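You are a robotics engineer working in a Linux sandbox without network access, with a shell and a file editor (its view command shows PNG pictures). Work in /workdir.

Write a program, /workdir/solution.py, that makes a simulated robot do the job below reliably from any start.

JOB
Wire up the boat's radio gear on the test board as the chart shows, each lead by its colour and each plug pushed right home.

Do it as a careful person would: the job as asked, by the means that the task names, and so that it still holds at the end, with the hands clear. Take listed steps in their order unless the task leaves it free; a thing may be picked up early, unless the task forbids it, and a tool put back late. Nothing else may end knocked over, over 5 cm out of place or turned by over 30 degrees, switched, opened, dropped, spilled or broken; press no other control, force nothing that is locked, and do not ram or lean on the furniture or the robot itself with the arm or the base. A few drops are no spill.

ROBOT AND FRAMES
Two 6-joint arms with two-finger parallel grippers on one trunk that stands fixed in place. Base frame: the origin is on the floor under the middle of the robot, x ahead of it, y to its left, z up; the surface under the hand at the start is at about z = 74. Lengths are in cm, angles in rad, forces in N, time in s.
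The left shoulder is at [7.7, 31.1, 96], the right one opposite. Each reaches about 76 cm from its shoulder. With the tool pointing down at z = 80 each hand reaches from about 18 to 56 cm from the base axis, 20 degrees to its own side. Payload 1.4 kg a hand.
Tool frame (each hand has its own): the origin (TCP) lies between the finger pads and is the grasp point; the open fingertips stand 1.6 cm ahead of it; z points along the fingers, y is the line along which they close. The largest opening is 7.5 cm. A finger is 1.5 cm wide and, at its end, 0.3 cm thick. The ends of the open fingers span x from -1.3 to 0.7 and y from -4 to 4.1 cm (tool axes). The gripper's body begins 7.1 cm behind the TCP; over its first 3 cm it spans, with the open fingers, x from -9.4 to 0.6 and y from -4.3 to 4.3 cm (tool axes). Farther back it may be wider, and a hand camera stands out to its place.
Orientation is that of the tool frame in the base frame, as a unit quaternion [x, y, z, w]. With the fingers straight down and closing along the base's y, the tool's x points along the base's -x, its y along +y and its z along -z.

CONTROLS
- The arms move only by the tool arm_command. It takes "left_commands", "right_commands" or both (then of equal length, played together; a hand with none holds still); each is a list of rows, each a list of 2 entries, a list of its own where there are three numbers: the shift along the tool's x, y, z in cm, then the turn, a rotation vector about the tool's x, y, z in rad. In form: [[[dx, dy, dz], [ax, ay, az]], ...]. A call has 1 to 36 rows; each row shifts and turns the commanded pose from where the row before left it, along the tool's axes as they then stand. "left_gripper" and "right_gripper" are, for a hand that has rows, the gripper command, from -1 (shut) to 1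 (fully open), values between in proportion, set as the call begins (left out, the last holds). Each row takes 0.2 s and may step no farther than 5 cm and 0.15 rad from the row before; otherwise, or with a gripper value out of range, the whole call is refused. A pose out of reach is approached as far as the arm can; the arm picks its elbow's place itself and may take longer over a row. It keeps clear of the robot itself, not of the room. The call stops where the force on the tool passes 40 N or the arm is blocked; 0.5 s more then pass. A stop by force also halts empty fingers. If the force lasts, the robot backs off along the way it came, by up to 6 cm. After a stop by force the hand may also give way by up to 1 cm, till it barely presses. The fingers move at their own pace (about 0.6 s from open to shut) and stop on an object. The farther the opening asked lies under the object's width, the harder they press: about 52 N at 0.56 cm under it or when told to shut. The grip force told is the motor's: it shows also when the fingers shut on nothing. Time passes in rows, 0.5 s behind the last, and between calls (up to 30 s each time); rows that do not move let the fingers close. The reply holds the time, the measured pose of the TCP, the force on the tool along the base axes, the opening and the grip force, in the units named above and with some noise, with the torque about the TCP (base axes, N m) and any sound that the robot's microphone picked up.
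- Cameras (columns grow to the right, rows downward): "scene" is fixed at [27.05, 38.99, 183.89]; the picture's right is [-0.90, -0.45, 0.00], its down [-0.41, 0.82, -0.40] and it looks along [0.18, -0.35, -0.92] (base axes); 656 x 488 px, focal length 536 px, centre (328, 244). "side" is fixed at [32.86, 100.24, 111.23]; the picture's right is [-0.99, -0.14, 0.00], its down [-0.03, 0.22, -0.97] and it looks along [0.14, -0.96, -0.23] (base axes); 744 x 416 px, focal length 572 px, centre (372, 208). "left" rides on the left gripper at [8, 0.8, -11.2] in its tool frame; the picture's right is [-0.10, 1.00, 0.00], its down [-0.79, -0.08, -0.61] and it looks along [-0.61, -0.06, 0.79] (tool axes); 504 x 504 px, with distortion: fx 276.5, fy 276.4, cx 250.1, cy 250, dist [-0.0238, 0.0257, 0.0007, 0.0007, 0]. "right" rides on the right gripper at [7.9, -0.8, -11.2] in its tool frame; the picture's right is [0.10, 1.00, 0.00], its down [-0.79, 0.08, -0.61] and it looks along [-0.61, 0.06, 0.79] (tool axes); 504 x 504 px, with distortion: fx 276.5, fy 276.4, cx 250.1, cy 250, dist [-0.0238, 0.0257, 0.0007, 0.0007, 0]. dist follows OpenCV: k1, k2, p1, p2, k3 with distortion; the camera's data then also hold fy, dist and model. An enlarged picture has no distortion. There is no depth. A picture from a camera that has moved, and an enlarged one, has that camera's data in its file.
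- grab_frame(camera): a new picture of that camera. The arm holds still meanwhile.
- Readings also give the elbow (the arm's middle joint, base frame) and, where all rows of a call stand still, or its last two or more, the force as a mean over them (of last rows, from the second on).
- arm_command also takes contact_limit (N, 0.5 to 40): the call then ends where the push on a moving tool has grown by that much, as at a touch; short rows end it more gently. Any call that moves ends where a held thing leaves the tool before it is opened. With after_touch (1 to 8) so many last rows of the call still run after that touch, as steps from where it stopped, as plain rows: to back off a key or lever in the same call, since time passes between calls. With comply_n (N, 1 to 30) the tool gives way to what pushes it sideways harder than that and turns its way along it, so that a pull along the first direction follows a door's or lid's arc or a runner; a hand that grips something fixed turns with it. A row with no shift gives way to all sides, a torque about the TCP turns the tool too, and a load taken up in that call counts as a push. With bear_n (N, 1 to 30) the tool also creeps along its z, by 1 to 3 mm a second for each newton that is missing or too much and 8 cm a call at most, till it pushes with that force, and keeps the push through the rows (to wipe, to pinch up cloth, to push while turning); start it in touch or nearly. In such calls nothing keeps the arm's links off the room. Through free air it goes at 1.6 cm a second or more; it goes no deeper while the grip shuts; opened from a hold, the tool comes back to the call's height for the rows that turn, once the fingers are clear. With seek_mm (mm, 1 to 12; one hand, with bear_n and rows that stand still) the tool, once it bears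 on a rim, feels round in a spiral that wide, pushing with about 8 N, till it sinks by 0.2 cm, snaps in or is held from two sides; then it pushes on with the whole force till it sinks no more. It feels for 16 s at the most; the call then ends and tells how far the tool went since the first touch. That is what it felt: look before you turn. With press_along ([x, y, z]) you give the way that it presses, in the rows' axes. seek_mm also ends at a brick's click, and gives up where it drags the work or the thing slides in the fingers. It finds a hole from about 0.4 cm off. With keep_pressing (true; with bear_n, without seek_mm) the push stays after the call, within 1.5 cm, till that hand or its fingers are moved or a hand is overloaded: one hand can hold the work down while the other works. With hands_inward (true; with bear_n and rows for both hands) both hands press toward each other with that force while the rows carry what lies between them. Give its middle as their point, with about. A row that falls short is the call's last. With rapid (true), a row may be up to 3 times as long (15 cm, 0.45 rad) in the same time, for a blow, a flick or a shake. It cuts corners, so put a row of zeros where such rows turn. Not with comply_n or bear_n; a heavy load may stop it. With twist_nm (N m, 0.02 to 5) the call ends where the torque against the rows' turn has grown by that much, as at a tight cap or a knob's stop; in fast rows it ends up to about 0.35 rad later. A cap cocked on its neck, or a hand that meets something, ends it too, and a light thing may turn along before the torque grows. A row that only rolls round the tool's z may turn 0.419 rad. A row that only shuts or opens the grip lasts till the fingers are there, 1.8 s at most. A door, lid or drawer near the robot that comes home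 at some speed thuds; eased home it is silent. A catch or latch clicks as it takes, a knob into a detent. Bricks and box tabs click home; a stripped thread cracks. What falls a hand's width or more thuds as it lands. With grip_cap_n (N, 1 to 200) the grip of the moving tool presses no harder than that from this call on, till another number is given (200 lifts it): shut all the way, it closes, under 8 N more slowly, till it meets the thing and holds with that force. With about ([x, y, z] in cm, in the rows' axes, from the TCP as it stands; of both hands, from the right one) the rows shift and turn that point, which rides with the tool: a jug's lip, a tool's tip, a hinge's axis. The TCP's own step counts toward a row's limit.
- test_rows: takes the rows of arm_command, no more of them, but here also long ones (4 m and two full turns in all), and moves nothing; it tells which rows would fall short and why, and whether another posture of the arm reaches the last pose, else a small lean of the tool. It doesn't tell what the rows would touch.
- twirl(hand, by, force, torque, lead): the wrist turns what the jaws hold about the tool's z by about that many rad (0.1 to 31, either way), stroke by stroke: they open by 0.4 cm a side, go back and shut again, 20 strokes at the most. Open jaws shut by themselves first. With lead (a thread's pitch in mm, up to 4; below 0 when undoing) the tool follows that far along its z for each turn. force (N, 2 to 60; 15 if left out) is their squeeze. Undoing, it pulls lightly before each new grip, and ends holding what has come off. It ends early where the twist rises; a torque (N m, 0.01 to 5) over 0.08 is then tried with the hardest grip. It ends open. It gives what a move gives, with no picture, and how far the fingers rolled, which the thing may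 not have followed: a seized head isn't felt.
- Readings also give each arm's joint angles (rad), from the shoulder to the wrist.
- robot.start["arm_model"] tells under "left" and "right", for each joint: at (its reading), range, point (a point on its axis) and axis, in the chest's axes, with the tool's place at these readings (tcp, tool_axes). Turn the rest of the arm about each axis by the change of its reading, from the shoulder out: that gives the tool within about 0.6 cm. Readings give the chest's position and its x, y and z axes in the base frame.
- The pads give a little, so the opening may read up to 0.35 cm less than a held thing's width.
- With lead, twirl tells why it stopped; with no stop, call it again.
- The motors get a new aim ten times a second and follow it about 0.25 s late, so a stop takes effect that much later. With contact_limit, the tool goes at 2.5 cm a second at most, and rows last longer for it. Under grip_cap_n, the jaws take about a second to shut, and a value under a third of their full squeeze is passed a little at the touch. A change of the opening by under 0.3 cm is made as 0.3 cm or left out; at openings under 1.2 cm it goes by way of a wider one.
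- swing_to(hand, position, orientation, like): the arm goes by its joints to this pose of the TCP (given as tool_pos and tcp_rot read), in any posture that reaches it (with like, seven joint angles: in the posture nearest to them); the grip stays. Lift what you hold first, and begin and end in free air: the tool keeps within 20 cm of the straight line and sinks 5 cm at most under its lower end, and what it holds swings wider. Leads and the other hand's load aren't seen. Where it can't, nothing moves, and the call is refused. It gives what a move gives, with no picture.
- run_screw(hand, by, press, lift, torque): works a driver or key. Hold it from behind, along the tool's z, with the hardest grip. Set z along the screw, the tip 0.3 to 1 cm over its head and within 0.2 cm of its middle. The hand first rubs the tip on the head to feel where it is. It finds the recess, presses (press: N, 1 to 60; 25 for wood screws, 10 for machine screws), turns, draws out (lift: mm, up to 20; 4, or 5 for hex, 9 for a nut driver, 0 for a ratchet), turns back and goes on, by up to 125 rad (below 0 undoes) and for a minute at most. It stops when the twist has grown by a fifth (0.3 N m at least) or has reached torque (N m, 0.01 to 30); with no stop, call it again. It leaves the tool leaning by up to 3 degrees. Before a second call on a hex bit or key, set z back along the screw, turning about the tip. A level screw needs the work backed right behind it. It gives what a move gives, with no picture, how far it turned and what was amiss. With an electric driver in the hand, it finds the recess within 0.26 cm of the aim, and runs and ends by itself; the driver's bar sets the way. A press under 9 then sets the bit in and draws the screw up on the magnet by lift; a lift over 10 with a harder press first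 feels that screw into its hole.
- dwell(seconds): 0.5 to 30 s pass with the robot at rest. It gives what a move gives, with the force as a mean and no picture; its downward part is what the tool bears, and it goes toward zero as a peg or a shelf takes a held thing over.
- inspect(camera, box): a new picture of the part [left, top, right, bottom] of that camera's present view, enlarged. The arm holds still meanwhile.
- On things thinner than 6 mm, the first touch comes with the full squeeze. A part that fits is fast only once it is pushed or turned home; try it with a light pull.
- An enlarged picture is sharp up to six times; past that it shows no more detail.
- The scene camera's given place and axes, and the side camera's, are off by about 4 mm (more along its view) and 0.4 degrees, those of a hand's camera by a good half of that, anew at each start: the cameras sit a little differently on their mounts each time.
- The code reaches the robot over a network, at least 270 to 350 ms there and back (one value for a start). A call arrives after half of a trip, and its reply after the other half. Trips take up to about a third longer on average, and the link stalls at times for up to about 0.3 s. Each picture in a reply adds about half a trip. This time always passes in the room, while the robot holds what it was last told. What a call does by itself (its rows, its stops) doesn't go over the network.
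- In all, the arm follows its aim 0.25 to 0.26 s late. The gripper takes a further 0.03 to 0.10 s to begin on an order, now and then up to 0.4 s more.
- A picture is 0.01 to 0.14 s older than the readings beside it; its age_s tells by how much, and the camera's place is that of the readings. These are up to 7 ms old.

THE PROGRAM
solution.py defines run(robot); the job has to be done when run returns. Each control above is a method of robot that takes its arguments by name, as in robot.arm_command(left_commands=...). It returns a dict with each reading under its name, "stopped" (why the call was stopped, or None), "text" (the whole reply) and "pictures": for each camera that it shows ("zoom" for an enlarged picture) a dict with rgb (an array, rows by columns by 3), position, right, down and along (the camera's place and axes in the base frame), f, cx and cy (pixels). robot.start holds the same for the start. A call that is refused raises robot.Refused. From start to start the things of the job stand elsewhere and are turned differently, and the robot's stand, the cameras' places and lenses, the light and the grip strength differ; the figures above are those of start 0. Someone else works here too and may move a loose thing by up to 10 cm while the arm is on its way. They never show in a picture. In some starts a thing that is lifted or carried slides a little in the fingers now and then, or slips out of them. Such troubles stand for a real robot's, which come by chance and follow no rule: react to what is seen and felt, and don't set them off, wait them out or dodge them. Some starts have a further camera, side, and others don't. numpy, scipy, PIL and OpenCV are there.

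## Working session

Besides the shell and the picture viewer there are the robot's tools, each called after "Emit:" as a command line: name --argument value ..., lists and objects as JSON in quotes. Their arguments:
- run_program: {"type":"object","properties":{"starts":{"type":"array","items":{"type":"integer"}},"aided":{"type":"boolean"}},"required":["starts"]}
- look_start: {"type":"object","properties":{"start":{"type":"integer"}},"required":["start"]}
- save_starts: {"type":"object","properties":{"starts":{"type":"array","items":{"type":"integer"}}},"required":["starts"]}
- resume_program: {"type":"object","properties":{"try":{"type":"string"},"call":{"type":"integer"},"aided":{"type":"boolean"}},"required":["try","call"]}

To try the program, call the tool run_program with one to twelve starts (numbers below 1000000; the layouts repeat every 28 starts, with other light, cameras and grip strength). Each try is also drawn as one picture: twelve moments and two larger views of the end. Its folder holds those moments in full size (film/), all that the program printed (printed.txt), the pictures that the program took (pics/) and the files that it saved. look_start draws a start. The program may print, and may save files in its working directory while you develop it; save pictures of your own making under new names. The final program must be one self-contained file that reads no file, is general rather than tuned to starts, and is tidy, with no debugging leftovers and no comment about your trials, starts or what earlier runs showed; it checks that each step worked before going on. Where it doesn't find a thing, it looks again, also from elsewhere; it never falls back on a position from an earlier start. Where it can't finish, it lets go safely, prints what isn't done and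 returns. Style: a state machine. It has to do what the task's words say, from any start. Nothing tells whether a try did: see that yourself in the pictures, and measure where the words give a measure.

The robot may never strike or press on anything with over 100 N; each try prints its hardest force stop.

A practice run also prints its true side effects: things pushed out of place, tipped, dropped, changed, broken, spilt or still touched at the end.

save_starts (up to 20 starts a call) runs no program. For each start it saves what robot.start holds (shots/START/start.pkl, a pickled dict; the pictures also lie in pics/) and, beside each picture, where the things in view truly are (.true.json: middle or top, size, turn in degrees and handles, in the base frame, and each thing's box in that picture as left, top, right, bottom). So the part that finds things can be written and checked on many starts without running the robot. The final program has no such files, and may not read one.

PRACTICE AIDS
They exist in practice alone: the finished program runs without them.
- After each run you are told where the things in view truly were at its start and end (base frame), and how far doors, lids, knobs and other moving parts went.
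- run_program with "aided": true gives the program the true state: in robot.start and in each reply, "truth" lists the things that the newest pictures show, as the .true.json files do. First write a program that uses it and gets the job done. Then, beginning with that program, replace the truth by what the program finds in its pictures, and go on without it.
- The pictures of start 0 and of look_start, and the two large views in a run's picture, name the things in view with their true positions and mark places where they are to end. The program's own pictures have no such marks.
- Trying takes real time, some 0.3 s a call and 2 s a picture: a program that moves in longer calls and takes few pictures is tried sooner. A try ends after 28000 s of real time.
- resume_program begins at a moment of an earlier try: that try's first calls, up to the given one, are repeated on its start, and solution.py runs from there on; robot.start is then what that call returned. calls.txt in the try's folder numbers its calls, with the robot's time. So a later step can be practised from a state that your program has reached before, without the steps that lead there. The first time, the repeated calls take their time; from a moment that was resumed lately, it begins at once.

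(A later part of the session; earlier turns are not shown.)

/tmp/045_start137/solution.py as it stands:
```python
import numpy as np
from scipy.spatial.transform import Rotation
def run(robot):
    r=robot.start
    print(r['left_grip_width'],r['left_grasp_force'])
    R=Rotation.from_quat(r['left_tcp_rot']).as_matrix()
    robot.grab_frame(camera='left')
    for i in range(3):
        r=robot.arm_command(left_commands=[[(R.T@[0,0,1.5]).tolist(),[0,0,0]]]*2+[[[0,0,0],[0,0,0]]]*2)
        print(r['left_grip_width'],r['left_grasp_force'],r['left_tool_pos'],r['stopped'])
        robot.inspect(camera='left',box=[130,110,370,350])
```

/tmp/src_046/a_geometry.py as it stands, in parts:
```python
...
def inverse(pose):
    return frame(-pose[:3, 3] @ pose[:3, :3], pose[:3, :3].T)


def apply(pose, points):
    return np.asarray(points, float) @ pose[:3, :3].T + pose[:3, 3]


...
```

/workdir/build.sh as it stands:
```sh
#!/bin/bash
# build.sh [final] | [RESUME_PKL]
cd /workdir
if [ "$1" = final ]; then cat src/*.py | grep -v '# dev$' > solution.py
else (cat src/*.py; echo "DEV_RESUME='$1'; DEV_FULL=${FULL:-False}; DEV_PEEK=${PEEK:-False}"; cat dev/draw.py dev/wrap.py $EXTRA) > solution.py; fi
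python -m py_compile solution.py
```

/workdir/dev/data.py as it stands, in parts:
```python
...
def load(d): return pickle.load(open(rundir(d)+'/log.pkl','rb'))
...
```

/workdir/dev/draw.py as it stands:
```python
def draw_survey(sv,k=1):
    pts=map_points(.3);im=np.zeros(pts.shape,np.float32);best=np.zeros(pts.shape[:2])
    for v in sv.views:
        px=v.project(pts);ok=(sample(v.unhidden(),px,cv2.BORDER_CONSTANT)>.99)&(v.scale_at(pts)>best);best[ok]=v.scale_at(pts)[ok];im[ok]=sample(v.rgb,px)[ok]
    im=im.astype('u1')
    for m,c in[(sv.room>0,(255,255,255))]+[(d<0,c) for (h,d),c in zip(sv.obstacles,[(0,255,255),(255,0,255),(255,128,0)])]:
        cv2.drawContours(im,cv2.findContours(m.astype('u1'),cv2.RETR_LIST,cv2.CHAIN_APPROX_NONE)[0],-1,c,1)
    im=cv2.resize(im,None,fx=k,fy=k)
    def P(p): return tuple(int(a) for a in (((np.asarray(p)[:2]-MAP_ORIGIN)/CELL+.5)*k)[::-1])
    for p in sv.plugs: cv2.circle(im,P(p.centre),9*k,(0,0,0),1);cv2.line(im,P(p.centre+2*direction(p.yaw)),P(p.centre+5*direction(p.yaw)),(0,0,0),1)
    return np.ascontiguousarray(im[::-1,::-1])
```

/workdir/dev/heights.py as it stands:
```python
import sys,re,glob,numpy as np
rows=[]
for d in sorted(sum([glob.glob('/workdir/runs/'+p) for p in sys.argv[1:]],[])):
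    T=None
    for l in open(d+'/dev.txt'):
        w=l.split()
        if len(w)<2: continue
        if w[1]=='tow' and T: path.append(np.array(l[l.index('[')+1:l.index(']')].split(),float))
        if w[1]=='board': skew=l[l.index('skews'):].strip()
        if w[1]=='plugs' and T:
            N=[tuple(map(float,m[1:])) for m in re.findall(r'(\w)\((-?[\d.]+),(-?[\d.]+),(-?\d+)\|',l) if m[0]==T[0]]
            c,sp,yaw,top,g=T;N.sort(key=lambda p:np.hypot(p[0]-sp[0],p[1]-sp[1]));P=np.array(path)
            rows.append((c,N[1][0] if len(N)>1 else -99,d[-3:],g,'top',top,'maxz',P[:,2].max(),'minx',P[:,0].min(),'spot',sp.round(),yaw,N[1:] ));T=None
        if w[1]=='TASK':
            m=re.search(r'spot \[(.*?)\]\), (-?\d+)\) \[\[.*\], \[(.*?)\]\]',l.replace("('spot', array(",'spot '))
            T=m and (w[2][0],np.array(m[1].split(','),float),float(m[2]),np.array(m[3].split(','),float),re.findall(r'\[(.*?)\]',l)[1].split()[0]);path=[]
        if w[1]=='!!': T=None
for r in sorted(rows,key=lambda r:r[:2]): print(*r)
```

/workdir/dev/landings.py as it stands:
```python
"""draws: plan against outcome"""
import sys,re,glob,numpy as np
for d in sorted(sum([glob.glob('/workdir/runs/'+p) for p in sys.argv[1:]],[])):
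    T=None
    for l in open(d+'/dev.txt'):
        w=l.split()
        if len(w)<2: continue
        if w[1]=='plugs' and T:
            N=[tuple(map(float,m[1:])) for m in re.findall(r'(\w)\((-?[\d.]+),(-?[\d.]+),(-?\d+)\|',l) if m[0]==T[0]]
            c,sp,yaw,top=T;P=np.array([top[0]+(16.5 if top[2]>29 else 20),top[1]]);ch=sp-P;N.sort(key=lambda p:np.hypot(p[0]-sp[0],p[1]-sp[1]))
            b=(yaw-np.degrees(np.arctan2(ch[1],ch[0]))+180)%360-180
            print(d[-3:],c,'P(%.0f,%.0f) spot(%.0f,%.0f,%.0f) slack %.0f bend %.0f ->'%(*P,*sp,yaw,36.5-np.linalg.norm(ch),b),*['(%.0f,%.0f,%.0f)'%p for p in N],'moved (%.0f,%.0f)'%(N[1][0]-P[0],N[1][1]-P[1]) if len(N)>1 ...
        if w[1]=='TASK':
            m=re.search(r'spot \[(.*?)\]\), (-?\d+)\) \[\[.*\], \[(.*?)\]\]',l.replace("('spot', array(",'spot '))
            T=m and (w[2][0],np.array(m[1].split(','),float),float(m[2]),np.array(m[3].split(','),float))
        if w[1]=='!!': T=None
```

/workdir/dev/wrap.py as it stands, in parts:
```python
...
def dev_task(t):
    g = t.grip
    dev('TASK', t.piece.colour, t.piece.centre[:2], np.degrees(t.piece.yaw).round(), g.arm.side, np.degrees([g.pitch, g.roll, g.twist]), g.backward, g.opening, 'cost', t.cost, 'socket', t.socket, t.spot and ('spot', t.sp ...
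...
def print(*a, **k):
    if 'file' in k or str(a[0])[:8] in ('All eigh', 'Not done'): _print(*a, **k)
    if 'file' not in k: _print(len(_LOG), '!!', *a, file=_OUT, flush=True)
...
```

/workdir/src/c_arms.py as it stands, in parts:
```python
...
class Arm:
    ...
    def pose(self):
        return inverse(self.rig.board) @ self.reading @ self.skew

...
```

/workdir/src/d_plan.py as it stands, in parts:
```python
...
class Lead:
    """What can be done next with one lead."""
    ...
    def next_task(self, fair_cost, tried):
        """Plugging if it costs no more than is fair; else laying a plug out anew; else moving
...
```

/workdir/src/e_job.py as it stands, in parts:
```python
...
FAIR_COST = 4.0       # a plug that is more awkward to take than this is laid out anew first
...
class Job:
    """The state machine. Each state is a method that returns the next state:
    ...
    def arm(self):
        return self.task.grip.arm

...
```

```bash
cd /workdir; python dev/landings.py '04*' 2>&1 | tail -60; python dev/heights.py '04*' 2>&1 | tail -50
```

```text
100 r P(-4,-29) spot(-16,2,132) slack 4 bend 22 -> (-14,3,120) (-5,-28,-108) moved (-1,1)
103 g P(-4,30) spot(-7,-1,-144) slack 6 bend -49 -> (-8,-4,-126) (-6,31,96) moved (-2,1)
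103 r P(-4,-32) spot(-6,-6,96) slack 11 bend 3 -> (-4,-6,72) (7,-32,-12) moved (11,0)
104 g P(-4,30) spot(-17,1,-180) slack 4 bend -67 -> (-16,0,174) (-9,31,90) moved (-4,1)
104 r P(-8,-34) spot(-7,-6,84) slack 9 bend -6 -> (-5,-6,78) (-22,-38,-120) moved (-14,-4)
105 g P(-6,31) spot(-9,-6,-132) slack -1 bend -38 -> (-9,-6,-114) (-8,28,96) moved (-2,-3)
105 r P(-4,-30) spot(-13,5,132) slack 1 bend 28 -> (-12,5,102) (-3,-28,-102) moved (2,2)
106 g P(-8,30) spot(-19,1,-120) slack 5 bend -9 -> (-16,1,-120) (-0,34,48) moved (7,4)
106 r P(-4,-30) spot(-12,5,120) slack 1 bend 18 -> (-10,5,78) (-3,-27,-36) moved (1,3)
107 g P(-4,30) spot(-14,8,132) slack 12 bend -114 -> (-15,7,138) (-8,33,108) moved (-3,3)
107 r P(-4,-32) spot(-6,-8,84) slack 12 bend -10 -> (-5,-8,60) (2,-36,-30) moved (7,-4)
108 g P(-4,32) spot(-9,-4,-144) slack 1 bend -47 -> (-10,-4,-138) (-5,29,90) moved (-1,-3)
108 r P(-4,-32) spot(-9,-5,108) slack 9 bend 9 -> (-7,-5,102) (-15,-39,-96) moved (-11,-7)
110 g P(-4,32) spot(-14,5,-168) slack 8 bend -58 -> (-14,4,-168) (-12,34,114) moved (-8,2)
110 r P(-4,-32) spot(-7,-5,96) slack 9 bend -0 -> (-5,-5,90) (-3,-39,-66) moved (1,-7)
112 g P(-4,31) spot(-19,-5,-144) slack -2 bend -33 -> (-16,-5,-150) (-3,27,72) moved (2,-4)
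112 r P(-8,-32) spot(-16,1,108) slack 3 bend 4 -> (-14,1,102) (-6,-34,-66) moved (2,-2)
129 g P(-6,30) spot(-19,-4,-132) slack 0 bend -21 -> (-17,-5,-132) (-5,28,72) moved (0,-2)
129 r P(-4,-33) spot(-16,2,120) slack -0 bend 12 -> (-13,3,120) (-12,-32,-78) moved (-8,1)
130 g P(-8,31) spot(-19,-2,-120) slack 1 bend -12 -> (-17,-4,-108) (-7,31,72) moved (0,0)
130 r P(-4,-36) spot(-17,-4,120) slack 2 bend 8 -> (-15,-1,114) (-10,-37,-78) moved (-6,-1)
132 g P(-4,27) spot(-9,-9,-108) slack 0 bend -11 -> (-7,-9,-102) (-6,26,78) moved (-2,-1)
132 r P(-4,-36) spot(-6,-5,84) slack 5 bend -10 -> (-5,-4,60) (-8,-40,-78) moved (-4,-4)
134 g P(-8,30) spot(-9,-4,-180) slack 3 bend -88 -> (-9,-3,-156) (-5,24,18) moved (2,-6)
134 r P(-4,-30) spot(-17,2,132) slack 2 bend 20 -> (-17,2,114) (-7,-32,-90) moved (-2,-2)
135 g P(-4,30) spot(-6,12,144) slack 18 bend -121 -> (-7,12,96) (-7,33,96) moved (-3,3)
135 r P(-4,-33) spot(-14,3,108) slack -1 bend 3 -> (-14,5,78) (-9,-31,-72) moved (-4,2)
137 g P(-8,30) spot(-21,-2,-132) slack 1 bend -19 -> (-20,-4,-126) (-2,1,-96) moved (5,-29)
137 r P(-4,-34) spot(-21,-5,120) slack 3 bend -1 -> (-19,-4,108) (-0,-33,-42) moved (4,1)
138 g P(-4,32) spot(-9,-2,144) slack 2 bend -119 -> (-9,-2,138) (-11,24,96) moved (-6,-8)
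138 r P(-4,-33) spot(-16,1,132) slack 1 bend 23 -> (-15,2,120) (-9,-30,-120) moved (-5,3)
141 g P(-4,31) spot(-21,-2,-156) slack -1 bend -39 -> (-20,-4,-156) (-4,27,66) moved (0,-4)
141 r P(-8,-33) spot(-19,-1,96) slack 2 bend -13 -> (-17,1,84) (-9,-32,-54) moved (-1,1)
142 g P(-6,28) spot(-10,-8,-120) slack 0 bend -23 -> (-10,-8,-96) (-4,27,84) moved (2,-1)
142 r P(-3,-36) spot(-17,-4,96) slack 1 bend -18 -> (-15,-4,90) (-4,-37,-54) moved (-1,-1)
143 g P(-4,32) spot(-16,-1,-132) slack 2 bend -23 -> (-17,-1,-18) 
143 r P(-1,-34) spot(-7,-6,144) slack 8 bend 41 -> (-6,-5,132) (-7,-38,-84) moved (-6,-4)
144 g P(-6,31) spot(-12,-2,-156) slack 3 bend -56 -> (-10,-1,-138) (-11,30,120) moved (-5,-1)
144 r P(-3,-36) spot(-19,-5,108) slack 2 bend -9 -> (-17,-6,90) (-14,-34,-144) moved (-11,2)
145 g P(-8,30) spot(-20,-4,-132) slack 1 bend -22 -> (-19,-7,-126) (-9,27,78) moved (-1,-3)
145 r P(-4,-37) spot(-21,-6,120) slack 1 bend 0 -> (-18,-6,120) (-5,-39,-66) moved (-1,-2)
146 g P(-4,31) spot(-17,5,-168) slack 7 bend -52 -> (-15,3,-168) (-10,35,108) moved (-6,4)
146 r P(-4,-36) spot(-16,-4,84) slack 2 bend -26 -> (-14,-3,78) (-5,-37,-54) moved (-1,-1)
147 g P(-4,32) spot(-9,-5,-156) slack -1 bend -59 -> (-9,-4,-138) (-4,27,102) moved (1,-5)
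147 r P(-4,-32) spot(-14,3,132) slack -0 bend 26 -> (-14,5,114) (-8,-30,-72) moved (-4,2)
148 g P(-8,30) spot(-17,-4,-120) slack 2 bend -14 -> (-13,-2,-126) (2,31,60) moved (9,1)
148 r P(-4,-30) spot(-16,1,132) slack 4 bend 22 -> (-14,0,120) (-3,-33,-54) moved (1,-3)
149 g P(-4,32) spot(-20,-2,-144) slack -1 bend -30 -> (-18,-4,-144) (-10,30,90) moved (-6,-2)
149 r P(-4,-36) spot(-17,-4,108) slack 2 bend -4 -> (-15,-3,108) (-4,-37,-54) moved (0,-1)
150 g P(-8,30) spot(-21,-2,-132) slack 1 bend -19 -> (-19,-1,-126) (-5,32,66) moved (3,2)
150 r P(-4,-33) spot(-19,-6,108) slack 6 bend -10 -> (-17,-7,108) (-0,-38,-54) moved (4,-5)
151 g P(-6,31) spot(-10,-6,-132) slack -1 bend -35 -> (-9,-6,-132) (-6,28,90) moved (-0,-3)
151 r P(-4,-32) spot(-16,1,132) slack 2 bend 23 -> (-15,1,114) (-5,-32,-84) moved (-0,-0)
152 g P(-8,31) spot(-9,-5,-144) slack 0 bend -52 -> (-8,-5,-126) (-6,27,108) moved (2,-4)
152 r P(-4,-30) spot(-16,5,132) slack -0 bend 24 -> (-13,5,132) (-7,-27,-120) moved (-2,3)
Traceback (most recent call last):
  File "/workdir/dev/landings.py", line 5, in <module>
    for l in open(d+'/dev.txt'):
             ~~~~^^^^^^^^^^^^^^
FileNotFoundError: [Errno 2] No such file or directory: '/workdir/runs/045_start137/dev.txt'
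Traceback (most recent call last):
  File "/workdir/dev/heights.py", line 5, in <module>
    for l in open(d+'/dev.txt'):
             ~~~~^^^^^^^^^^^^^^
FileNotFoundError: [Errno 2] No such file or directory: '/workdir/runs/045_start137/dev.txt'
```

```bash
cd /workdir; rmdir runs/045_start137 2>/dev/null || (ls runs/045_start137; mv runs/045_start137 /tmp/); python dev/heights.py '04[2347]*' 2>&1 | grep '^r' | cut -c1-150; for s in 153 171; do echo; grep -n -E 'TASK red' runs/047_start$s/dev.txt | head -2 | cut -c1-220; done
```

```text
calls.txt
film
film.png
pics
printed.txt
solution.py
r -99 153 20. top [-22. -36.  28.] maxz 30.0 minx -23.0 spot [-20.  -6.] 120.0 []
r -99 154 20. top [-21. -32.  30.] maxz 31.0 minx -21.0 spot [-17.   2.] 132.0 []
r -99 171 20. top [-21. -35.  28.] maxz 30.0 minx -21.0 spot [-7. -6.] 96.0 []
r -22.0 104 20. top [-24. -34.  30.] maxz 31.0 minx -24.0 spot [-7. -6.] 84.0 [(-22.0, -37.8, -120.0)]
r -17.4 172 20. top [-24. -36.  28.] maxz 30.0 minx -25.0 spot [-19.  -4.] 96.0 [(-17.4, -38.6, -84.0)]
r -15.2 108 20. top [-21. -32.  30.] maxz 31.0 minx -21.0 spot [-9. -5.] 108.0 [(-15.2, -38.8, -96.0)]
r -14.2 144 20. top [-23. -36.  28.] maxz 29.0 minx -23.0 spot [-19.  -5.] 108.0 [(-14.2, -33.8, -144.0)]
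r -12.4 129 20. top [-21. -33.  30.] maxz 31.0 minx -21.0 spot [-16.   2.] 120.0 [(-12.4, -32.2, -78.0)]
r -11.8 174 20. top [-24. -36.  28.] maxz 29.0 minx -25.0 spot [-17.  -4.] 84.0 [(-11.8, -25.4, 150.0)]
r -9.6 130 20. top [-24. -36.  28.] maxz 30.0 minx -24.0 spot [-17.  -4.] 120.0 [(-9.6, -36.6, -78.0)]
r -9.4 138 10. top [-21. -33.  30.] maxz 31.0 minx -22.0 spot [-16.   1.] 132.0 [(-9.4, -30.0, -120.0)]
r -8.8 135 20. top [-21. -33.  30.] maxz 31.0 minx -21.0 spot [-14.   3.] 108.0 [(-8.8, -30.8, -72.0)]
r -8.6 141 20. top [-24. -33.  30.] maxz 31.0 minx -24.0 spot [-19.  -1.] 96.0 [(-8.6, -32.4, -54.0)]
r -8.2 147 10. top [-21. -32.  30.] maxz 31.0 minx -21.0 spot [-14.   3.] 132.0 [(-8.2, -30.2, -72.0)]
r -8.0 132 20. top [-24. -36.  28.] maxz 29.0 minx -24.0 spot [-6. -5.] 84.0 [(-8.0, -40.0, -78.0)]
r -7.6 155 20. top [-21. -33.  30.] maxz 31.0 minx -22.0 spot [-19.   2.] 132.0 [(-7.6, -30.2, -60.0)]
r -7.4 164 20. top [-21. -32.  30.] maxz 31.0 minx -21.0 spot [-13.   2.] 120.0 [(-7.4, -32.8, -66.0)]
r -7.4 167 10. top [-24. -33.  30.] maxz 31.0 minx -24.0 spot [-21.  -4.] 144.0 [(-7.4, -34.6, -66.0)]
r -7.2 143 20. top [-21. -34.  28.] maxz 30.0 minx -21.0 spot [-7. -6.] 144.0 [(-7.2, -38.4, -84.0)]
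r -6.8 152 20. top [-21. -30.  30.] maxz 30.0 minx -21.0 spot [-16.   5.] 132.0 [(-6.8, -27.2, -120.0)]
r -6.6 134 20. top [-21. -30.  30.] maxz 31.0 minx -21.0 spot [-17.   2.] 132.0 [(-6.6, -31.8, -90.0)]
r -6.0 112 20. top [-24. -32.  30.] maxz 31.0 minx -24.0 spot [-16.   1.] 108.0 [(-6.0, -33.8, -66.0)]
r -5.2 100 20. top [-21. -29.  30.] maxz 31.0 minx -22.0 spot [-16.   2.] 132.0 [(-5.2, -28.4, -108.0)]
r -5.2 145 20. top [-24. -37.  28.] maxz 30.0 minx -24.0 spot [-21.  -6.] 120.0 [(-5.2, -39.0, -66.0)]
r -5.0 146 20. top [-24. -36.  28.] maxz 29.0 minx -25.0 spot [-16.  -4.] 84.0 [(-5.0, -36.8, -54.0)]
r -5.0 151 20. top [-21. -32.  30.] maxz 31.0 minx -21.0 spot [-16.   1.] 132.0 [(-5.0, -32.4, -84.0)]
r -4.6 159 20. top [-21. -33.  30.] maxz 31.0 minx -22.0 spot [-13.  -1.] 108.0 [(-4.6, -35.2, -72.0)]
r -4.0 142 20. top [-23. -36.  28.] maxz 29.0 minx -24.0 spot [-17.  -4.] 96.0 [(-4.0, -37.4, -54.0)]
r -3.6 149 20. top [-24. -36.  28.] maxz 29.0 minx -24.0 spot [-17.  -4.] 108.0 [(-3.6, -37.4, -54.0)]
r -3.4 106 20. top [-21. -30.  30.] maxz 31.0 minx -21.0 spot [-12.   5.] 120.0 [(-3.4, -26.6, -36.0)]
r -3.4 110 10. top [-21. -32.  30.] maxz 31.0 minx -22.0 spot [-7. -5.] 96.0 [(-3.4, -38.8, -66.0)]
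r -3.4 148 20. top [-21. -30.  30.] maxz 30.0 minx -21.0 spot [-16.   1.] 132.0 [(-3.4, -33.2, -54.0)]
r -3.0 105 20. top [-21. -30.  30.] maxz 31.0 minx -22.0 spot [-13.   5.] 132.0 [(-3.0, -28.4, -102.0)]
r -2.4 156 20. top [-21. -28.  30.] maxz 31.0 minx -22.0 spot [-10. -13.] -96.0 [(-2.4, -24.2, -24.0)]
r -2.4 161 20. top [-21. -30.  30.] maxz 31.0 minx -22.0 spot [-16.   2.] 132.0 [(-2.4, -30.6, -90.0)]
r -0.2 137 20. top [-24. -34.  28.] maxz 30.0 minx -24.0 spot [-21.  -5.] 120.0 [(-0.2, -33.4, -42.0)]
r -0.2 150 10. top [-21. -33.  30.] maxz 31.0 minx -21.0 spot [-19.  -6.] 108.0 [(-0.2, -37.6, -54.0)]
r 2.4 107 20. top [-21. -32.  30.] maxz 31.0 minx -21.0 spot [-6. -8.] 84.0 [(2.4, -36.0, -30.0)]
r 6.8 103 20. top [-21. -32.  30.] maxz 31.0 minx -21.0 spot [-6. -6.] 96.0 [(6.8, -31.6, -12.0)]

345:282 TASK red [ -7.  -32.6] -180.00 right [20.  0.  0.] True 3.20 cost 4.80 socket None ('spot', array([-20. ,  -6.4]), 120) [[-3.0, -36.0, 26.0], [-22.0, -36.0, 28.0]] None
424:329 TASK red [-20.2  35.2] -156.00 left [20.  0.  0.] True 3.20 cost 8.66 socket None ('spot', array([-20. ,  20.2]), -84) () None

444:367 TASK red [ -9.2 -33. ] -162.00 right [20.  0.  0.] True 3.20 cost 5.38 socket None ('spot', array([-7.4, -6.4]), 96) [[-3.0, -35.0, 26.0], [-21.0, -35.0, 28.0]] None
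```

```bash
cd /workdir; cat dev/x_gr.py; echo ------; cat dev/draws.py; echo -----; sed -n 345,385p runs/047_start153/dev.txt | cut -c1-170; python - <<'E'
import json
t=json.load(open('/workdir/shots/13/pics/000_scene.true.json')) if __import__('os').path.exists('/workdir/shots/13/pics/000_scene.true.json') else None
print(type(t)); 
import glob; print(glob.glob('/workdir/shots/13/*'), glob.glob('/workdir/shots/13/pics/*'))
if t:
    for x in (t if isinstance(t,list) else t.get('things',t)): print(x)
E
```

```text
_ch = Job.choose
def _choose(self):
    self.efforts['yellow'] = self.efforts['blue'] = 8
    if self.rounds >= 6: return self.finish
    return _ch(self)
_choose.__name__ = 'choose'
Job.choose = _choose
------
"""python dev/draws.py [layouts] : parting and both draws planned on each layout's first survey"""
import sys;sys.path.insert(0,'/workdir/dev')
from plan2 import *
from plan2 import G
R={}
for d in sorted(glob.glob('/workdir/runs/0[2345]*')):
    if os.path.exists(d+'/state0.pkl') and os.path.exists(d+'/log.pkl') and not d.split('/')[-1][:3] in('040','041'): R[int(d.split('start')[1])%28]=d.split('/')[-1]
for k in [int(a) for a in sys.argv[1:]] or sorted(R):
    try: job=surveyed(R[k],0,load(R[k]))
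    except Exception as e: print(k,'skip',repr(e)[:60]);continue
    out='%2d (%.0f,%.0f)'%(k,*job.rig.board[:2,3]);t0=time.time()
    for col in('yellow','green','red'):
        L=G['Lead'](job.survey,job.rig,col);t=L.parting_task() if col=='yellow' else L.next_task(4,[])
        if not t or not t.spot: out+=' | %s %s'%(col[0],t and 'PLUG');continue
        out+=' | %s%s%s (%.0f,%.0f,%.0f) c%.1f'%(col[0],t.grip.arm.side[0],'B' if t.grip.backward else 'F',*t.spot.centre[:2],np.degrees(t.spot.yaw),t.cost)
        if col!='yellow':
            if len(t.summits)<2: out+=' NODRAW';continue
            P=t.summits[1]*[1,1,0]+EX*np.interp(t.summits[1][2],G['DRAW_HEIGHTS'],G['DRAW_REACHES']);ch=t.spot.centre-P;land=P+unit(ch)*max(np.linalg.norm(ch)-36.5,-8)
            out+=' top(%.0f,%.0f) land(%.0f,%.0f) m%.2f'%(*t.summits[1][:2],*land[:2],t.grip.arm.margin(*G['route'](t.grip,t.piece,t.spot,t.summits)))
    print(out,'%.0fs'%(time.time()-t0),flush=True)
-----
282 TASK red [ -7.  -32.6] -180.00 right [20.  0.  0.] True 3.20 cost 4.80 socket None ('spot', array([-20. ,  -6.4]), 120) [[-3.0, -36.0, 26.0], [-22.0, -36.0, 28.0]] No
282 == hover real 1045 t 585.30
287 camera shift [ 0.11 -0.29  0.22]
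287 hover 0.71 [-0.47  0.05 -0.69] [-2.32  2.02]
287 == descend real 1054 t 595.40
288 above [ 0.09  0.1  -0.02]
289 down [-0.15  0.14 -0.48] [0.3, 0.1, 4.6]
290 down [-0.14  0.09 -0.51] [-1.2, -0.7, 9.5]
290 == take real 1060 t 603.10
291 shut [-0.06  0.06 -0.51] 1.09
292 == lay_down real 1066 t 607.00
293 tow 1.35 [ -8. -35.   8.] [-0.3, 0.5, -1.3]
294 tow 1.37 [ -7. -36.  13.] [0.1, 0.3, -0.8]
295 tow 1.67 [ -5. -36.  19.] [-0.5, -0.1, -1.7]
296 tow 1.78 [ -3. -36.  25.] [0.2, 0.5, -0.6]
297 tow 1.11 [ -9. -36.  28.] [1.9, 0.4, 0.3]
298 tow 1.22 [-15. -36.  29.] [1.4, -0.8, 1.6]
299 tow 1.13 [-22. -36.  30.] [1.3, -0.6, 1.3]
300 tow 0.73 [-23. -30.  28.] [-0.5, -1.6, -2.4]
301 tow 0.56 [-23. -25.  28.] [-1.1, -1.1, -3.1]
302 tow 0.53 [-22. -20.  25.] [-1.0, -3.4, -1.6]
303 tow 0.65 [-22. -17.  23.] [-1.5, -2.9, -2.3]
304 tow 1.30 [-21. -14.  18.] [-0.6, -3.1, -0.7]
305 tow 1.37 [-21. -10.  13.] [-2.2, -3.1, -1.1]
306 tow 1.41 [-21.  -7.   8.] [-2.2, -2.8, -1.0]
307 laid [0.94 1.61 0.17] 1.09 [0.2, 0.7, 1.8]
308 heard thud, thud
309 == look_over real 1121 t 635.00
313 view left 0.81
314 view right 0.74
314 wall -41.87 0.23 0.07
314 seated? blue 12.00 [1. 1.]
314 seated? green 23.20 []
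314 seated? green 17.00 [1.]
314 seated? blue 5.80 [1. 1.]
314 seated? yellow 0.80 [1. 1.]
314 seated? yellow -22.65 []
314 board [54.22  4.53] -3.81 skews [-0.17  0.2   0.07  0.2  -1.87 -2.15] [-0.11 -0.12  0.78 -0.79 -3.47  1.57]
314 plugs seated [12.0, 23.2, 17.0, 5.8, 0.8, -22.65]
314 == choose real 1129 t 639.80
314 == look_over real 1130 t 639.80
<class 'dict'>
['/workdir/shots/13/start.pkl', '/workdir/shots/13/pics'] ['/workdir/shots/13/pics/000_scene.png', '/workdir/shots/13/pics/000_left.json', '/workdir/shots/13/pics/000_left.png', '/workdir/shots/13/pics/000_side.true.json', '/workdir/shots/13/pics/000_scene.json', '/workdir/shots/13/pics/000_scene.true.json', '/workdir/shots/13/pics/000_right.true.json', '/workdir/shots/13/pics/000_right.png', '/workdir/shots/13/pics/000_left.true.json', '/workdir/shots/13/pics/000_side.json', '/workdir/shots/13/pics/000_right.json', '/workdir/shots/13/pics/000_side.png']
{'name': 'green lead', 'centre': [53.4, 33.9, 74.2], 'corners': [[37.5, 36.0, 74.6], [37.5, 36.0, 74.6], [69.3, 31.7, 74.6], [69.3, 31.7, 74.6]], 'top_z': 74.6, 'box': [208, 386, 311, 411]}
{'name': 'green plug', 'centre': [35.3, 36.3, 74.6], 'size': [1.2, 1.2, 5.0], 'yaw': 82.0, 'tilt': 90, 'foot_top_z': [74.0, 75.3], 'box': [311, 407, 352, 423]}
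{'name': 'green plug', 'centre': [71.5, 31.4, 74.6], 'size': [1.2, 1.2, 5.0], 'yaw': -98.0, 'tilt': 90, 'foot_top_z': [74.0, 75.3], 'box': [83, 349, 110, 361]}
{'name': 'blue lead', 'centre': [46.6, 0.5, 74.2], 'corners': [[48.1, 16.4, 74.6], [45.1, -15.4, 74.6], [45.1, -15.4, 74.6], [48.1, 16.4, 74.6]], 'top_z': 74.6, 'box': [301, 284, 384, 341]}
{'name': 'blue plug', 'centre': [48.3, 18.7, 74.6], 'size': [1.2, 1.2, 5.0], 'yaw': -5.0, 'tilt': 90, 'foot_top_z': [74.0, 75.3], 'box': [281, 338, 301, 352]}
{'name': 'blue plug', 'centre': [44.9, -17.7, 74.6], 'size': [1.2, 1.2, 5.0], 'yaw': 175.0, 'tilt': 90, 'foot_top_z': [74.0, 75.3], 'box': [381, 277, 393, 287]}
{'name': 'yellow lead', 'centre': [37.6, 7.7, 74.2], 'corners': [[38.4, 26.2, 74.6], [38.4, 26.2, 74.6], [36.8, -10.8, 74.6], [36.8, -10.8, 74.6]], 'top_z': 74.6, 'box': [339, 296, 422, 376]}
{'name': 'yellow plug', 'centre': [38.5, 28.2, 74.6], 'size': [1.2, 1.2, 4.6], 'yaw': -3.0, 'tilt': 90, 'foot_top_z': [73.9, 75.3], 'box': [322, 373, 340, 391]}
{'name': 'yellow plug', 'centre': [36.7, -12.9, 74.6], 'size': [1.2, 1.2, 4.6], 'yaw': 177.0, 'tilt': 90, 'foot_top_z': [73.9, 75.3], 'box': [419, 288, 430, 298]}
{'name': 'red lead', 'centre': [61.8, -30.1, 74.2], 'corners': [[46.0, -27.9, 74.6], [46.0, -27.9, 74.6], [77.6, -32.4, 74.6], [77.6, -32.4, 74.6]], 'top_z': 74.6, 'box': [267, 251, 395, 269]}
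{'name': 'red plug', 'centre': [43.9, -27.6, 74.6], 'size': [1.2, 1.2, 4.6], 'yaw': 82.0, 'tilt': 90, 'foot_top_z': [73.9, 75.3], 'box': [395, 266, 417, 273]}
{'name': 'red plug', 'centre': [79.7, -32.7, 74.6], 'size': [1.2, 1.2, 4.6], 'yaw': -98.0, 'tilt': 90, 'foot_top_z': [73.9, 75.3], 'box': [251, 247, 268, 253]}
{'name': 'scrap tray', 'centre': [38.5, 46.0, 75.4], 'size': [12.0, 9.0, 2.8], 'yaw': -90.0, 'tilt': 0, 'foot_top_z': [74.0, 76.8], 'box': [195, 401, 328, 488]}
{'name': 'motor clamp', 'centre': [36.8, 62.0, 74.5], 'size': [8.0, 2.0, 1.0], 'yaw': -95.0, 'tilt': 0, 'foot_top_z': [74.0, 75.0]}
{'name': 'thumb nut', 'centre': [42.3, 62.0, 74.8], 'size': [2.7, 2.7, 1.6], 'yaw': 0.0, 'tilt': 0, 'foot_top_z': [74.0, 75.6]}
{'name': 'launch hull', 'centre': [52.0, 60.0, 79.0], 'size': [38.0, 12.0, 10.0], 'yaw': -90.0, 'tilt': 0, 'foot_top_z': [74.0, 84.0], 'box': [0, 344, 215, 488]}
```

```bash
cd /workdir; cp -r src /tmp/src_047; cat > dev/x_draw.py <<'E'
_ch = Job.choose
def _choose(self):
    if self.rounds >= 1: return None
    self.rounds += 1
    self.task = Lead(self.survey, self.rig, X_COLOUR).next_task(FAIR_COST, [])
    dev_task(self.task); _JOB[0] = self
    return self.hover
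_choose.__name__ = 'choose'
Job.choose = _choose
_JOB = [None]; X_COLOUR = 'red'
_dev = dev
def dev(*a):
    _dev(*a)
    if a and a[0] in ('tow', 'laid', 'shut') and _JOB[0]:
        job = _JOB[0]; r = job.rig.robot.grab_frame(camera='scene')
        _dev('peek', job.arm.pose[:3, 3], *['%s y%.0f t%.0f' % (apply(inverse(job.rig.board), t['centre']), t['yaw'] + 90, t['tilt']) for t in r.get('truth', []) if t['name'] == X_COLOUR + ' plug'])
E
EXTRA=dev/x_draw.py ./build.sh
```

```text
(no output)
```

Emit:
run_program --starts '[153,154,171,104]' --aided true

```text
start 153: the program ran to its end; ended at 73 s after 55 calls; force stops 0; side effects: none; picture: runs/048_start153/film.png
truly, at the start (base frame, cm): green lead middle [53.4, 33.9, 74.2]; green plug middle [35.3, 36.3, 74.6], turned 82.0 degrees; green plug middle [71.5, 31.4, 74.6], turned -98.0 degrees; blue lead middle [46.6, 0.5, 74.2]; blue plug middle [48.3, 18.7, 74.6], turned -5.0 degrees; blue plug middle [44.9, -17.7, 74.6], turned 175.0 degrees; yellow lead middle [37.6, 7.7, 74.2]; yellow plug middle [38.5, 28.2, 74.6], turned -3.0 degrees; yellow plug middle [36.7, -12.9, 74.6], turned 177.0 degrees; red lead middle [61.8, -30.1, 74.2]; red plug middle [43.9, -27.6, 74.6], turned 82.0 degrees; red plug middle [79.7, -32.7, 74.6], turned -98.0 degrees; radio test board middle [58.5, 3.9, 80.2], turned -94.0 degrees; scrap tray middle [38.5, 46.0, 75.4], turned -90.0 degrees
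truly, at the end (base frame, cm): green lead middle [53.4, 33.9, 74.2]; green plug middle [35.3, 36.3, 74.6], turned 82.0 degrees; green plug middle [71.5, 31.4, 74.6], turned -98.0 degrees; blue lead middle [46.6, 0.5, 74.2]; blue plug middle [48.3, 18.7, 74.6], turned -5.0 degrees; blue plug middle [44.9, -17.7, 74.6], turned 175.0 degrees; yellow lead middle [37.8, 7.8, 74.2]; yellow plug middle [38.5, 28.4, 74.6], turned -3.0 degrees; yellow plug middle [36.6, -12.6, 74.6], turned 176.0 degrees; red lead middle [42.1, -15.5, 74.3]; red plug middle [36.3, 1.7, 74.7], turned 24.0 degrees; red plug middle [47.9, -32.6, 74.6], turned -157.0 degrees; scrap tray middle [38.5, 46.0, 75.4], turned -90.0 degrees; launch hull middle [52.0, 60.0, 79.0], turned -90.0 degrees; radio test board middle [58.5, 3.9, 80.2], turned -94.0 degrees; motor clamp middle [36.8, 62.0, 74.5], turned -95.0 degrees
Not done: blue (2 not home), yellow (2 not home), green (2 not home), red (2 not home)

start 154: the program ran to its end; ended at 74 s after 57 calls; force stops 0; side effects: none; picture: runs/048_start154/film.png
truly, at the start (base frame, cm): green lead middle [55.0, 13.8, 74.2]; green plug middle [36.7, 13.8, 74.6], turned 90.0 degrees; green plug middle [73.3, 13.7, 74.6], turned -90.0 degrees; blue lead middle [42.5, -11.9, 74.2]; blue plug middle [42.8, 6.4, 74.6], turned -1.0 degrees; blue plug middle [42.3, -30.2, 74.6], turned 179.0 degrees; yellow lead middle [37.9, -20.8, 74.2]; yellow plug middle [39.7, -0.4, 74.6], turned -5.0 degrees; yellow plug middle [36.1, -41.3, 74.6], turned 175.0 degrees; red lead middle [58.9, -49.9, 74.2]; red plug middle [41.4, -54.4, 74.6], turned 104.0 degrees; red plug middle [76.4, -45.6, 74.6], turned -76.0 degrees;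 scrap tray middle [38.5, 26.0, 75.4], turned -90.0 degrees; radio test board middle [55.4, -13.8, 80.2], turned -101.0 degrees
truly, at the end (base frame, cm): green lead middle [55.0, 13.8, 74.2]; green plug middle [36.7, 13.8, 74.6], turned 90.0 degrees; green plug middle [73.3, 13.7, 74.6], turned -90.0 degrees; blue lead middle [42.5, -11.9, 74.2]; blue plug middle [42.8, 6.4, 74.6], turned -1.0 degrees; blue plug middle [42.3, -30.2, 74.6], turned 179.0 degrees; yellow lead middle [37.8, -20.8, 74.2]; yellow plug middle [39.7, -0.3, 74.6], turned -5.0 degrees; yellow plug middle [36.0, -41.3, 74.6], turned 175.0 degrees; red lead middle [39.7, -26.9, 74.3]; red plug middle [37.4, -9.0, 74.7], turned 16.0 degrees; red plug middle [41.2, -44.9, 74.6], turned -171.0 degrees; scrap tray middle [38.5, 26.0, 75.4], turned -90.0 degrees; launch hull middle [52.0, 40.0, 79.0], turned -90.0 degrees; motor clamp middle [36.8, 42.0, 74.5], turned -95.0 degrees; thumb nut middle [42.3, 42.0, 74.8], turned 0.0 degrees
Not done: blue (2 not home), yellow (2 not home), green (2 not home), red (2 not home)

start 171: the program ran to its end; ended at 70 s after 54 calls; force stops 0; side effects: none; picture: runs/048_start171/film.png
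truly, at the start (base frame, cm): green lead middle [57.5, 28.6, 74.2]; green plug middle [39.4, 25.9, 74.6], turned 98.0 degrees; green plug middle [75.6, 31.2, 74.6], turned -82.0 degrees; blue lead middle [45.4, -6.4, 74.2]; blue plug middle [45.2, 11.9, 74.6], turned 1.0 degrees; blue plug middle [45.6, -24.7, 74.6], turned -179.0 degrees; yellow lead middle [40.3, -1.7, 74.2]; yellow plug middle [40.9, 18.8, 74.6], turned -2.0 degrees; yellow plug middle [39.8, -22.3, 74.6], turned 178.0 degrees; red lead middle [58.7, -31.5, 74.2]; red plug middle [41.5, -36.9, 74.6], turned 107.0 degrees; red plug middle [76.0, -26.2, 74.6], turned -73.0 degrees; scrap tray middle [38.5, 41.0, 75.4], turned -90.0 degrees; motor clamp middle [36.8, 57.0, 74.5], turned -95.0 degrees; thumb nut middle [42.3, 57.0, 74.8], turned 0.0 degrees; radio test board middle [54.7, -3.3, 80.2], turned -88.0 degrees
truly, at the end (base frame, cm): green lead middle [57.5, 28.6, 74.2]; green plug middle [39.4, 25.9, 74.6], turned 98.0 degrees; green plug middle [75.6, 31.2, 74.6], turned -82.0 degrees; blue lead middle [45.4, -6.4, 74.2]; blue plug middle [45.2, 11.9, 74.6], turned 1.0 degrees; blue plug middle [45.6, -24.7, 74.6], turned -179.0 degrees; yellow lead middle [40.3, -1.7, 74.2]; yellow plug middle [40.9, 18.8, 74.6], turned -2.0 degrees; yellow plug middle [39.7, -22.3, 74.6], turned 178.0 degrees; red lead middle [43.0, -21.2, 74.3]; red plug middle [36.8, -4.2, 74.6], turned 33.0 degrees; red plug middle [50.2, -37.8, 74.6], turned -150.0 degrees; scrap tray middle [38.5, 41.0, 75.4], turned -90.0 degrees; radio test board middle [54.7, -3.3, 80.2], turned -88.0 degrees
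Not done: blue (2 not home), yellow (2 not home), green (2 not home), red (2 not home)

start 104: the program ran to its end; ended at 78 s after 61 calls; force stops 0; side effects: none; picture: runs/048_start104/film.png
truly, at the start (base frame, cm): green lead middle [54.0, 14.3, 74.2]; green plug middle [35.8, 12.7, 74.6], turned 95.0 degrees; green plug middle [72.2, 15.9, 74.6], turned -85.0 degrees; blue lead middle [43.4, -8.6, 74.2]; blue plug middle [43.4, 9.7, 74.6], turned 0.0 degrees; blue plug middle [43.4, -26.9, 74.6], turned 180.0 degrees; yellow lead middle [38.6, -16.1, 74.2]; yellow plug middle [34.5, 4.1, 74.6], turned 12.0 degrees; yellow plug middle [42.8, -36.2, 74.6], turned -168.0 degrees; red lead middle [61.2, -47.8, 74.2]; red plug middle [43.4, -51.0, 74.6], turned 100.0 degrees; red plug middle [79.0, -44.9, 74.6], turned -80.0 degrees; motor clamp middle [36.8, 42.0, 74.5], turned -95.0 degrees; thumb nut middle [42.3, 42.0, 74.8], turned 0.0 degrees; scrap tray middle [38.5, 26.0, 75.4], turned -90.0 degrees; new motor middle [39.4, 54.2, 75.1], turned -86.0 degrees
truly, at the end (base frame, cm): green lead middle [54.0, 14.3, 74.2]; green plug middle [35.8, 12.7, 74.6], turned 95.0 degrees; green plug middle [72.2, 15.9, 74.6], turned -85.0 degrees; blue lead middle [43.4, -8.6, 74.2]; blue plug middle [43.4, 9.7, 74.6], turned 0.0 degrees; blue plug middle [43.4, -26.9, 74.6], turned 180.0 degrees; yellow lead middle [38.6, -16.1, 74.2]; yellow plug middle [34.5, 4.1, 74.6], turned 12.0 degrees; yellow plug middle [42.8, -36.2, 74.6], turned -168.0 degrees; red lead middle [40.3, -44.3, 74.3]; red plug middle [36.3, -30.9, 74.7], turned -28.0 degrees; red plug middle [55.8, -49.9, 74.6], turned -93.0 degrees; scrap tray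 middle [38.5, 26.0, 75.4], turned -90.0 degrees; radio test board middle [54.9, -14.2, 80.2], turned -83.0 degrees
Not done: blue (2 not home), yellow (2 not home), green (2 not home), red (2 not home)
```

```bash
cd /workdir; for s in 153 154 171 104; do echo == $s; grep -E 'TASK|peek' runs/048_start$s/dev.txt | sed -E 's/  +/ /g; s/\[ /[/g' | cut -c1-170; done
```

```text
== 153
5 TASK red [-7. -32.6] 174.00 right [20. 0. 0.] True 3.20 cost 4.52 socket None ('spot', array([-18.6, -5. ]), 120) [[-3.0, -38.0, 26.0], [-21.0, -38.0, 30.0]] None
15 peek [-8.2 -32.1 1.62] [-7.72 -32.31 0.7 ] y172 t91 [28.29 -34.76 0.6 ] y-8 t90
18 peek [-8.64 -36.02 8.74] [-8.52 -36.08 7.6 ] y171 t93 [26.47 -34.6 0.6 ] y-2 t90
20 peek [-7.21 -37.47 14.18] [-6.8 -37.55 13.1 ] y173 t87 [26.09 -34.84 0.6 ] y4 t90
22 peek [-5.63 -37.47 19.87] [-5.1 -37.52 19. ] y176 t79 [23.31 -35.26 0.6 ] y6 t90
24 peek [-3.53 -37.46 25.51] [-2.9 -37.44 24.8 ] y180 t71 [19.53 -35.56 1.1 ] y-4 t65
26 peek [-8.32 -37.6 28.5 ] [-7.7 -37.62 27.7 ] y180 t71 [6.2 -37.02 1.1 ] y-6 t64
28 peek [-14.32 -37.54 29.91] [-13.61 -37.69 29.1 ] y180 t72 [5.32 -37.29 1.8 ] y-25 t38
30 peek [-20.35 -37.62 31.55] [-19.82 -37.79 30.7 ] y180 t74 [-3.67 -37.81 2. ] y-20 t28
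32 peek [-21.57 -31.16 30.05] [-20.74 -31.24 29.2 ] y170 t76 [-4.15 -36.84 1.7 ] y-24 t46
34 peek [-21.5 -25.1 29.03] [-20.82 -25.23 28.1 ] y158 t77 [-4.17 -36.54 1.6 ] y-31 t50
36 peek [-21.22 -21.25 27.7 ] [-20.62 -21.4 26.6 ] y150 t78 [-4.3 -36.15 1.3 ] y-43 t58
38 peek [-20.78 -17.17 24.86] [-20.25 -17.26 23.7 ] y142 t80 [-4.25 -35.54 1.1 ] y-55 t65
40 peek [-20.64 -13.87 21.09] [-20.11 -14.03 19.8 ] y134 t82 [-3.14 -38.16 1.1 ] y-64 t66
42 peek [-20.16 -11.05 16.92] [-19.63 -11.19 15.6 ] y128 t85 [-3.28 -37.67 0.6 ] y-65 t90
44 peek [-19.63 -7.92 11.96] [-19.07 -8.13 10.6 ] y121 t88 [-3.28 -37.67 0.6 ] y-65 t90
46 peek [-19.19 -5.97 8.15] [-18.62 -6.19 6.7 ] y117 t91 [-3.28 -37.67 0.6 ] y-65 t90
48 peek [-18.06 -3.18 2.16] [-17.52 -3.7 0.7 ] y114 t93 [-3.63 -37.1 0.6 ] y-68 t90
== 154
5 TASK red [-1.2 -42.6] -156.00 right [20. 0. 0.] True 3.20 cost 4.40 socket None ('spot', array([-15.8, 0.6]), 120) [[-3.0, -30.0, 26.0], [-21.0, -30.0, 30.0]] None
15 peek [-0.46 -42.98 1.55] [0.26 -42.28 0.6 ] y194 t90 [31.74 -24.56 0.6 ] y14 t90
18 peek [-0.07 -37.53 6.79] [0.54 -36.94 5.8 ] y196 t90 [33.33 -23.94 0.6 ] y9 t90
20 peek [-0.06 -32.36 9.89] [0.43 -32.11 8.8 ] y195 t90 [33.6 -23.77 0.6 ] y9 t90
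22 peek [-1.07 -30.48 15.09] [-0.6 -30.11 14. ] y190 t86 [31.08 -24.01 0.6 ] y-8 t90
24 peek [-2.4 -30.14 20.9 ] [-1.91 -29.83 19.7 ] y182 t80 [25.29 -24.78 0.6 ] y-5 t90
26 peek [-3.26 -30.25 26.99] [-2.61 -30.32 25.9 ] y173 t71 [18.05 -26.33 1.1 ] y-5 t64
28 peek [-8.39 -30.28 28.91] [-7.97 -30.35 27.6 ] y172 t71 [7. -28.77 1.1 ] y-7 t64
30 peek [-14.59 -30.75 30.13] [-14.18 -30.71 29. ] y171 t73 [0.51 -30.44 1.4 ] y-17 t54
32 peek [-20.54 -30.84 31.31] [-20.17 -30.71 30.2 ] y171 t74 [-4.55 -30.4 1.9 ] y-21 t37
34 peek [-21.1 -24.08 30.86] [-20.72 -24.97 29.9 ] y161 t75 [-4.44 -29.65 1.9 ] y-21 t38
36 peek [-21.4 -18.45 28.85] [-21.05 -19.68 28.1 ] y150 t77 [-4.66 -29.19 1.5 ] y-30 t54
38 peek [-20.79 -13.45 26.34] [-20.55 -14.8 25.7 ] y139 t78 [-4.59 -28.66 1.1 ] y-47 t65
40 peek [-20.15 -10.23 23.32] [-19.83 -11.62 22.8 ] y131 t78 [-3.48 -30.95 1.1 ] y-70 t65
42 peek [-19.18 -7.27 19.51] [-18.85 -8.58 19. ] y124 t80 [-2.35 -33.35 1.1 ] y-72 t66
44 peek [-18.14 -4.26 15.34] [-17.91 -5.44 14.9 ] y118 t83 [-2.47 -32.86 0.6 ] y-79 t90
46 peek [-17.07 -1.15 9.77] [-16.96 -2.31 9.1 ] y113 t86 [-2.45 -32.96 0.6 ] y-79 t90
48 peek [-16.61 -0. 7.96] [-16.53 -1.17 7.3 ] y111 t87 [-2.55 -32.98 0.6 ] y-79 t90
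50 peek [-15.19 2.49 1.89] [-15.16 1.15 1.1 ] y109 t90 [-2.62 -32.69 0.6 ] y-81 t90
== 171
5 TASK red [-9.2 -33. ] -162.00 right [20. 0. 0.] True 3.20 cost 4.91 socket None ('spot', array([-14.4, -2.2]), 120) [[-3.0, -35.0, 26.0], [-21.0, -35.0, 28.0]] None
14 peek [-10.39 -32.7 1.33] [-9.76 -32.9 0.6 ] y197 t91 [25.18 -23.56 0.6 ] y17 t90
17 peek [-10.5 -34.07 8.37] [-10.2 -34.08 7.5 ] y197 t92 [23.46 -24. 0.6 ] y21 t90
19 peek [-8.65 -35.01 13.93] [-8.13 -35.05 13.3 ] y195 t87 [22.75 -24.38 0.6 ] y26 t90
21 peek [-6.14 -35.13 19.55] [-5.54 -35.34 19.3 ] y190 t79 [20.31 -25.5 0.6 ] y32 t90
23 peek [-3.33 -35.28 25.6 ] [-2.74 -35.63 25.6 ] y184 t71 [16.62 -28.18 1.1 ] y19 t64
25 peek [-8.38 -35.18 27.97] [-7.74 -35.47 28. ] y183 t70 [7.35 -33.07 1.1 ] y6 t64
27 peek [-14.6 -35.19 28.74] [-13.95 -35.56 28.6 ] y183 t72 [-1.81 -34.76 1.1 ] y-9 t64
29 peek [-20.48 -35.6 29.52] [-19.97 -36.16 29.3 ] y183 t74 [-2.1 -34.35 1.7 ] y-11 t46
31 peek [-20.6 -28.76 29.26] [-19.94 -29.15 29.1 ] y173 t75 [-2.17 -33.45 1.7 ] y-7 t46
33 peek [-20.64 -22.33 28.35] [-20.11 -22.34 28. ] y162 t76 [-2.55 -32.74 1.5 ] y-26 t51
35 peek [-20.79 -18.39 25.88] [-20.47 -18.13 25.2 ] y154 t80 [-2.73 -32.13 1.1 ] y-34 t65
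37 peek [-20.05 -14.21 23.42] [-19.92 -13.75 22.6 ] y145 t83 [-1.77 -33.46 1.1 ] y-49 t65
39 peek [-19.52 -11.13 19.77] [-19.52 -10.76 18.7 ] y137 t85 [-1.27 -33.58 1.1 ] y-60 t67
41 peek [-18.1 -8.4 16.23] [-18.13 -8. 15. ] y131 t88 [-1.57 -33.57 0.6 ] y-54 t90
43 peek [-16.46 -5.06 11.44] [-16.51 -4.65 10.2 ] y125 t92 [-1.59 -34.07 0.6 ] y-56 t90
45 peek [-15.4 -3.06 7.84] [-15.34 -2.59 6.7 ] y121 t95 [-1.4 -34.48 0.6 ] y-58 t90
47 peek [-13.22 -0.62 2.14] [-13.37 -0.36 0.9 ] y120 t96 [-1.4 -34.38 0.6 ] y-60 t90
== 104
5 TASK red [-11. -35.2] -174.00 right [20. 0. 0.] True 3.20 cost 4.87 socket None ('spot', array([-17.2, -14.8]), 60) [[-3.0, -36.0, 26.0], [-24.0, -36.0, 28.0]] None
15 peek [-12.18 -34.47 1.98] [-12.58 -34.23 0.7 ] y191 t90 [23.53 -34.08 0.6 ] y10 t90
18 peek [-12.39 -35.31 8.26] [-13.08 -34.86 6.8 ] y191 t91 [22.21 -34.09 0.6 ] y11 t90
20 peek [-10.75 -36.66 13.15] [-11.3 -36.54 11.7 ] y190 t88 [22.01 -34.06 0.6 ] y12 t90
22 peek [-7.96 -37.01 18.29] [-8.45 -37.06 16.9 ] y187 t81 [21.36 -34.37 0.6 ] y18 t90
24 peek [-4.99 -37.21 23.13] [-5.25 -37.33 21.8 ] y185 t73 [20.15 -34.39 1. ] y17 t74
26 peek [-4.09 -37.26 24.97] [-4.25 -37.37 23.7 ] y184 t70 [20.02 -34.57 1.1 ] y19 t64
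28 peek [-9.21 -37.27 26.86] [-9.3 -37.34 25.5 ] y184 t71 [12.19 -35.55 1.1 ] y16 t64
30 peek [-15.69 -37.32 27.76] [-15.97 -37.37 26.2 ] y184 t73 [4.12 -36.18 1.1 ] y14 t64
32 peek [-21.96 -37.36 28.45] [-22.38 -37.64 27. ] y184 t75 [-2.93 -36.66 1.1 ] y11 t64
34 peek [-24.42 -34.71 28.86] [-24.86 -35.25 27.5 ] y176 t75 [-6.76 -36.6 1.1 ] y2 t64
36 peek [-24.48 -31.77 28.78] [-24.82 -32.23 27.6 ] y161 t75 [-6.86 -36.59 1.1 ] y-1 t64
38 peek [-24.18 -28.95 28.06] [-24.31 -29.47 27. ] y146 t75 [-6.87 -36.68 1.1 ] y-1 t64
40 peek [-23.34 -26.2 26.94] [-23.28 -26.59 25.9 ] y131 t75 [-6.9 -36.88 1.1 ] y-3 t65
42 peek [-22.21 -23.54 25.61] [-21.98 -23.95 24.6 ] y116 t76 [-6.82 -37. 1.1 ] y-8 t65
44 peek [-21.26 -21.25 22.66] [-20.81 -21.5 21.5 ] y104 t79 [0.09 -36.09 1.1 ] y-22 t65
46 peek [-19.87 -19.27 19.38] [-19.42 -19.58 18.2 ] y93 t82 [0. -35.98 1. ] y-20 t71
48 peek [-19.5 -17.48 15.57] [-18.86 -17.84 14.4 ] y82 t84 [-0.21 -36.05 0.6 ] y-4 t90
50 peek [-17.5 -15.56 10.09] [-16.75 -15.83 8.8 ] y72 t89 [-0.2 -35.95 0.6 ] y-4 t90
52 peek [-16.93 -14.97 8.3 ] [-16.15 -15.21 7.1 ] y68 t90 [-0.18 -35.85 0.6 ] y-4 t90
54 peek [-16.83 -14.28 1.9 ] [-16.26 -14.58 0.7 ] y67 t92 [-0.04 -35.57 0.6 ] y-3 t90
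```

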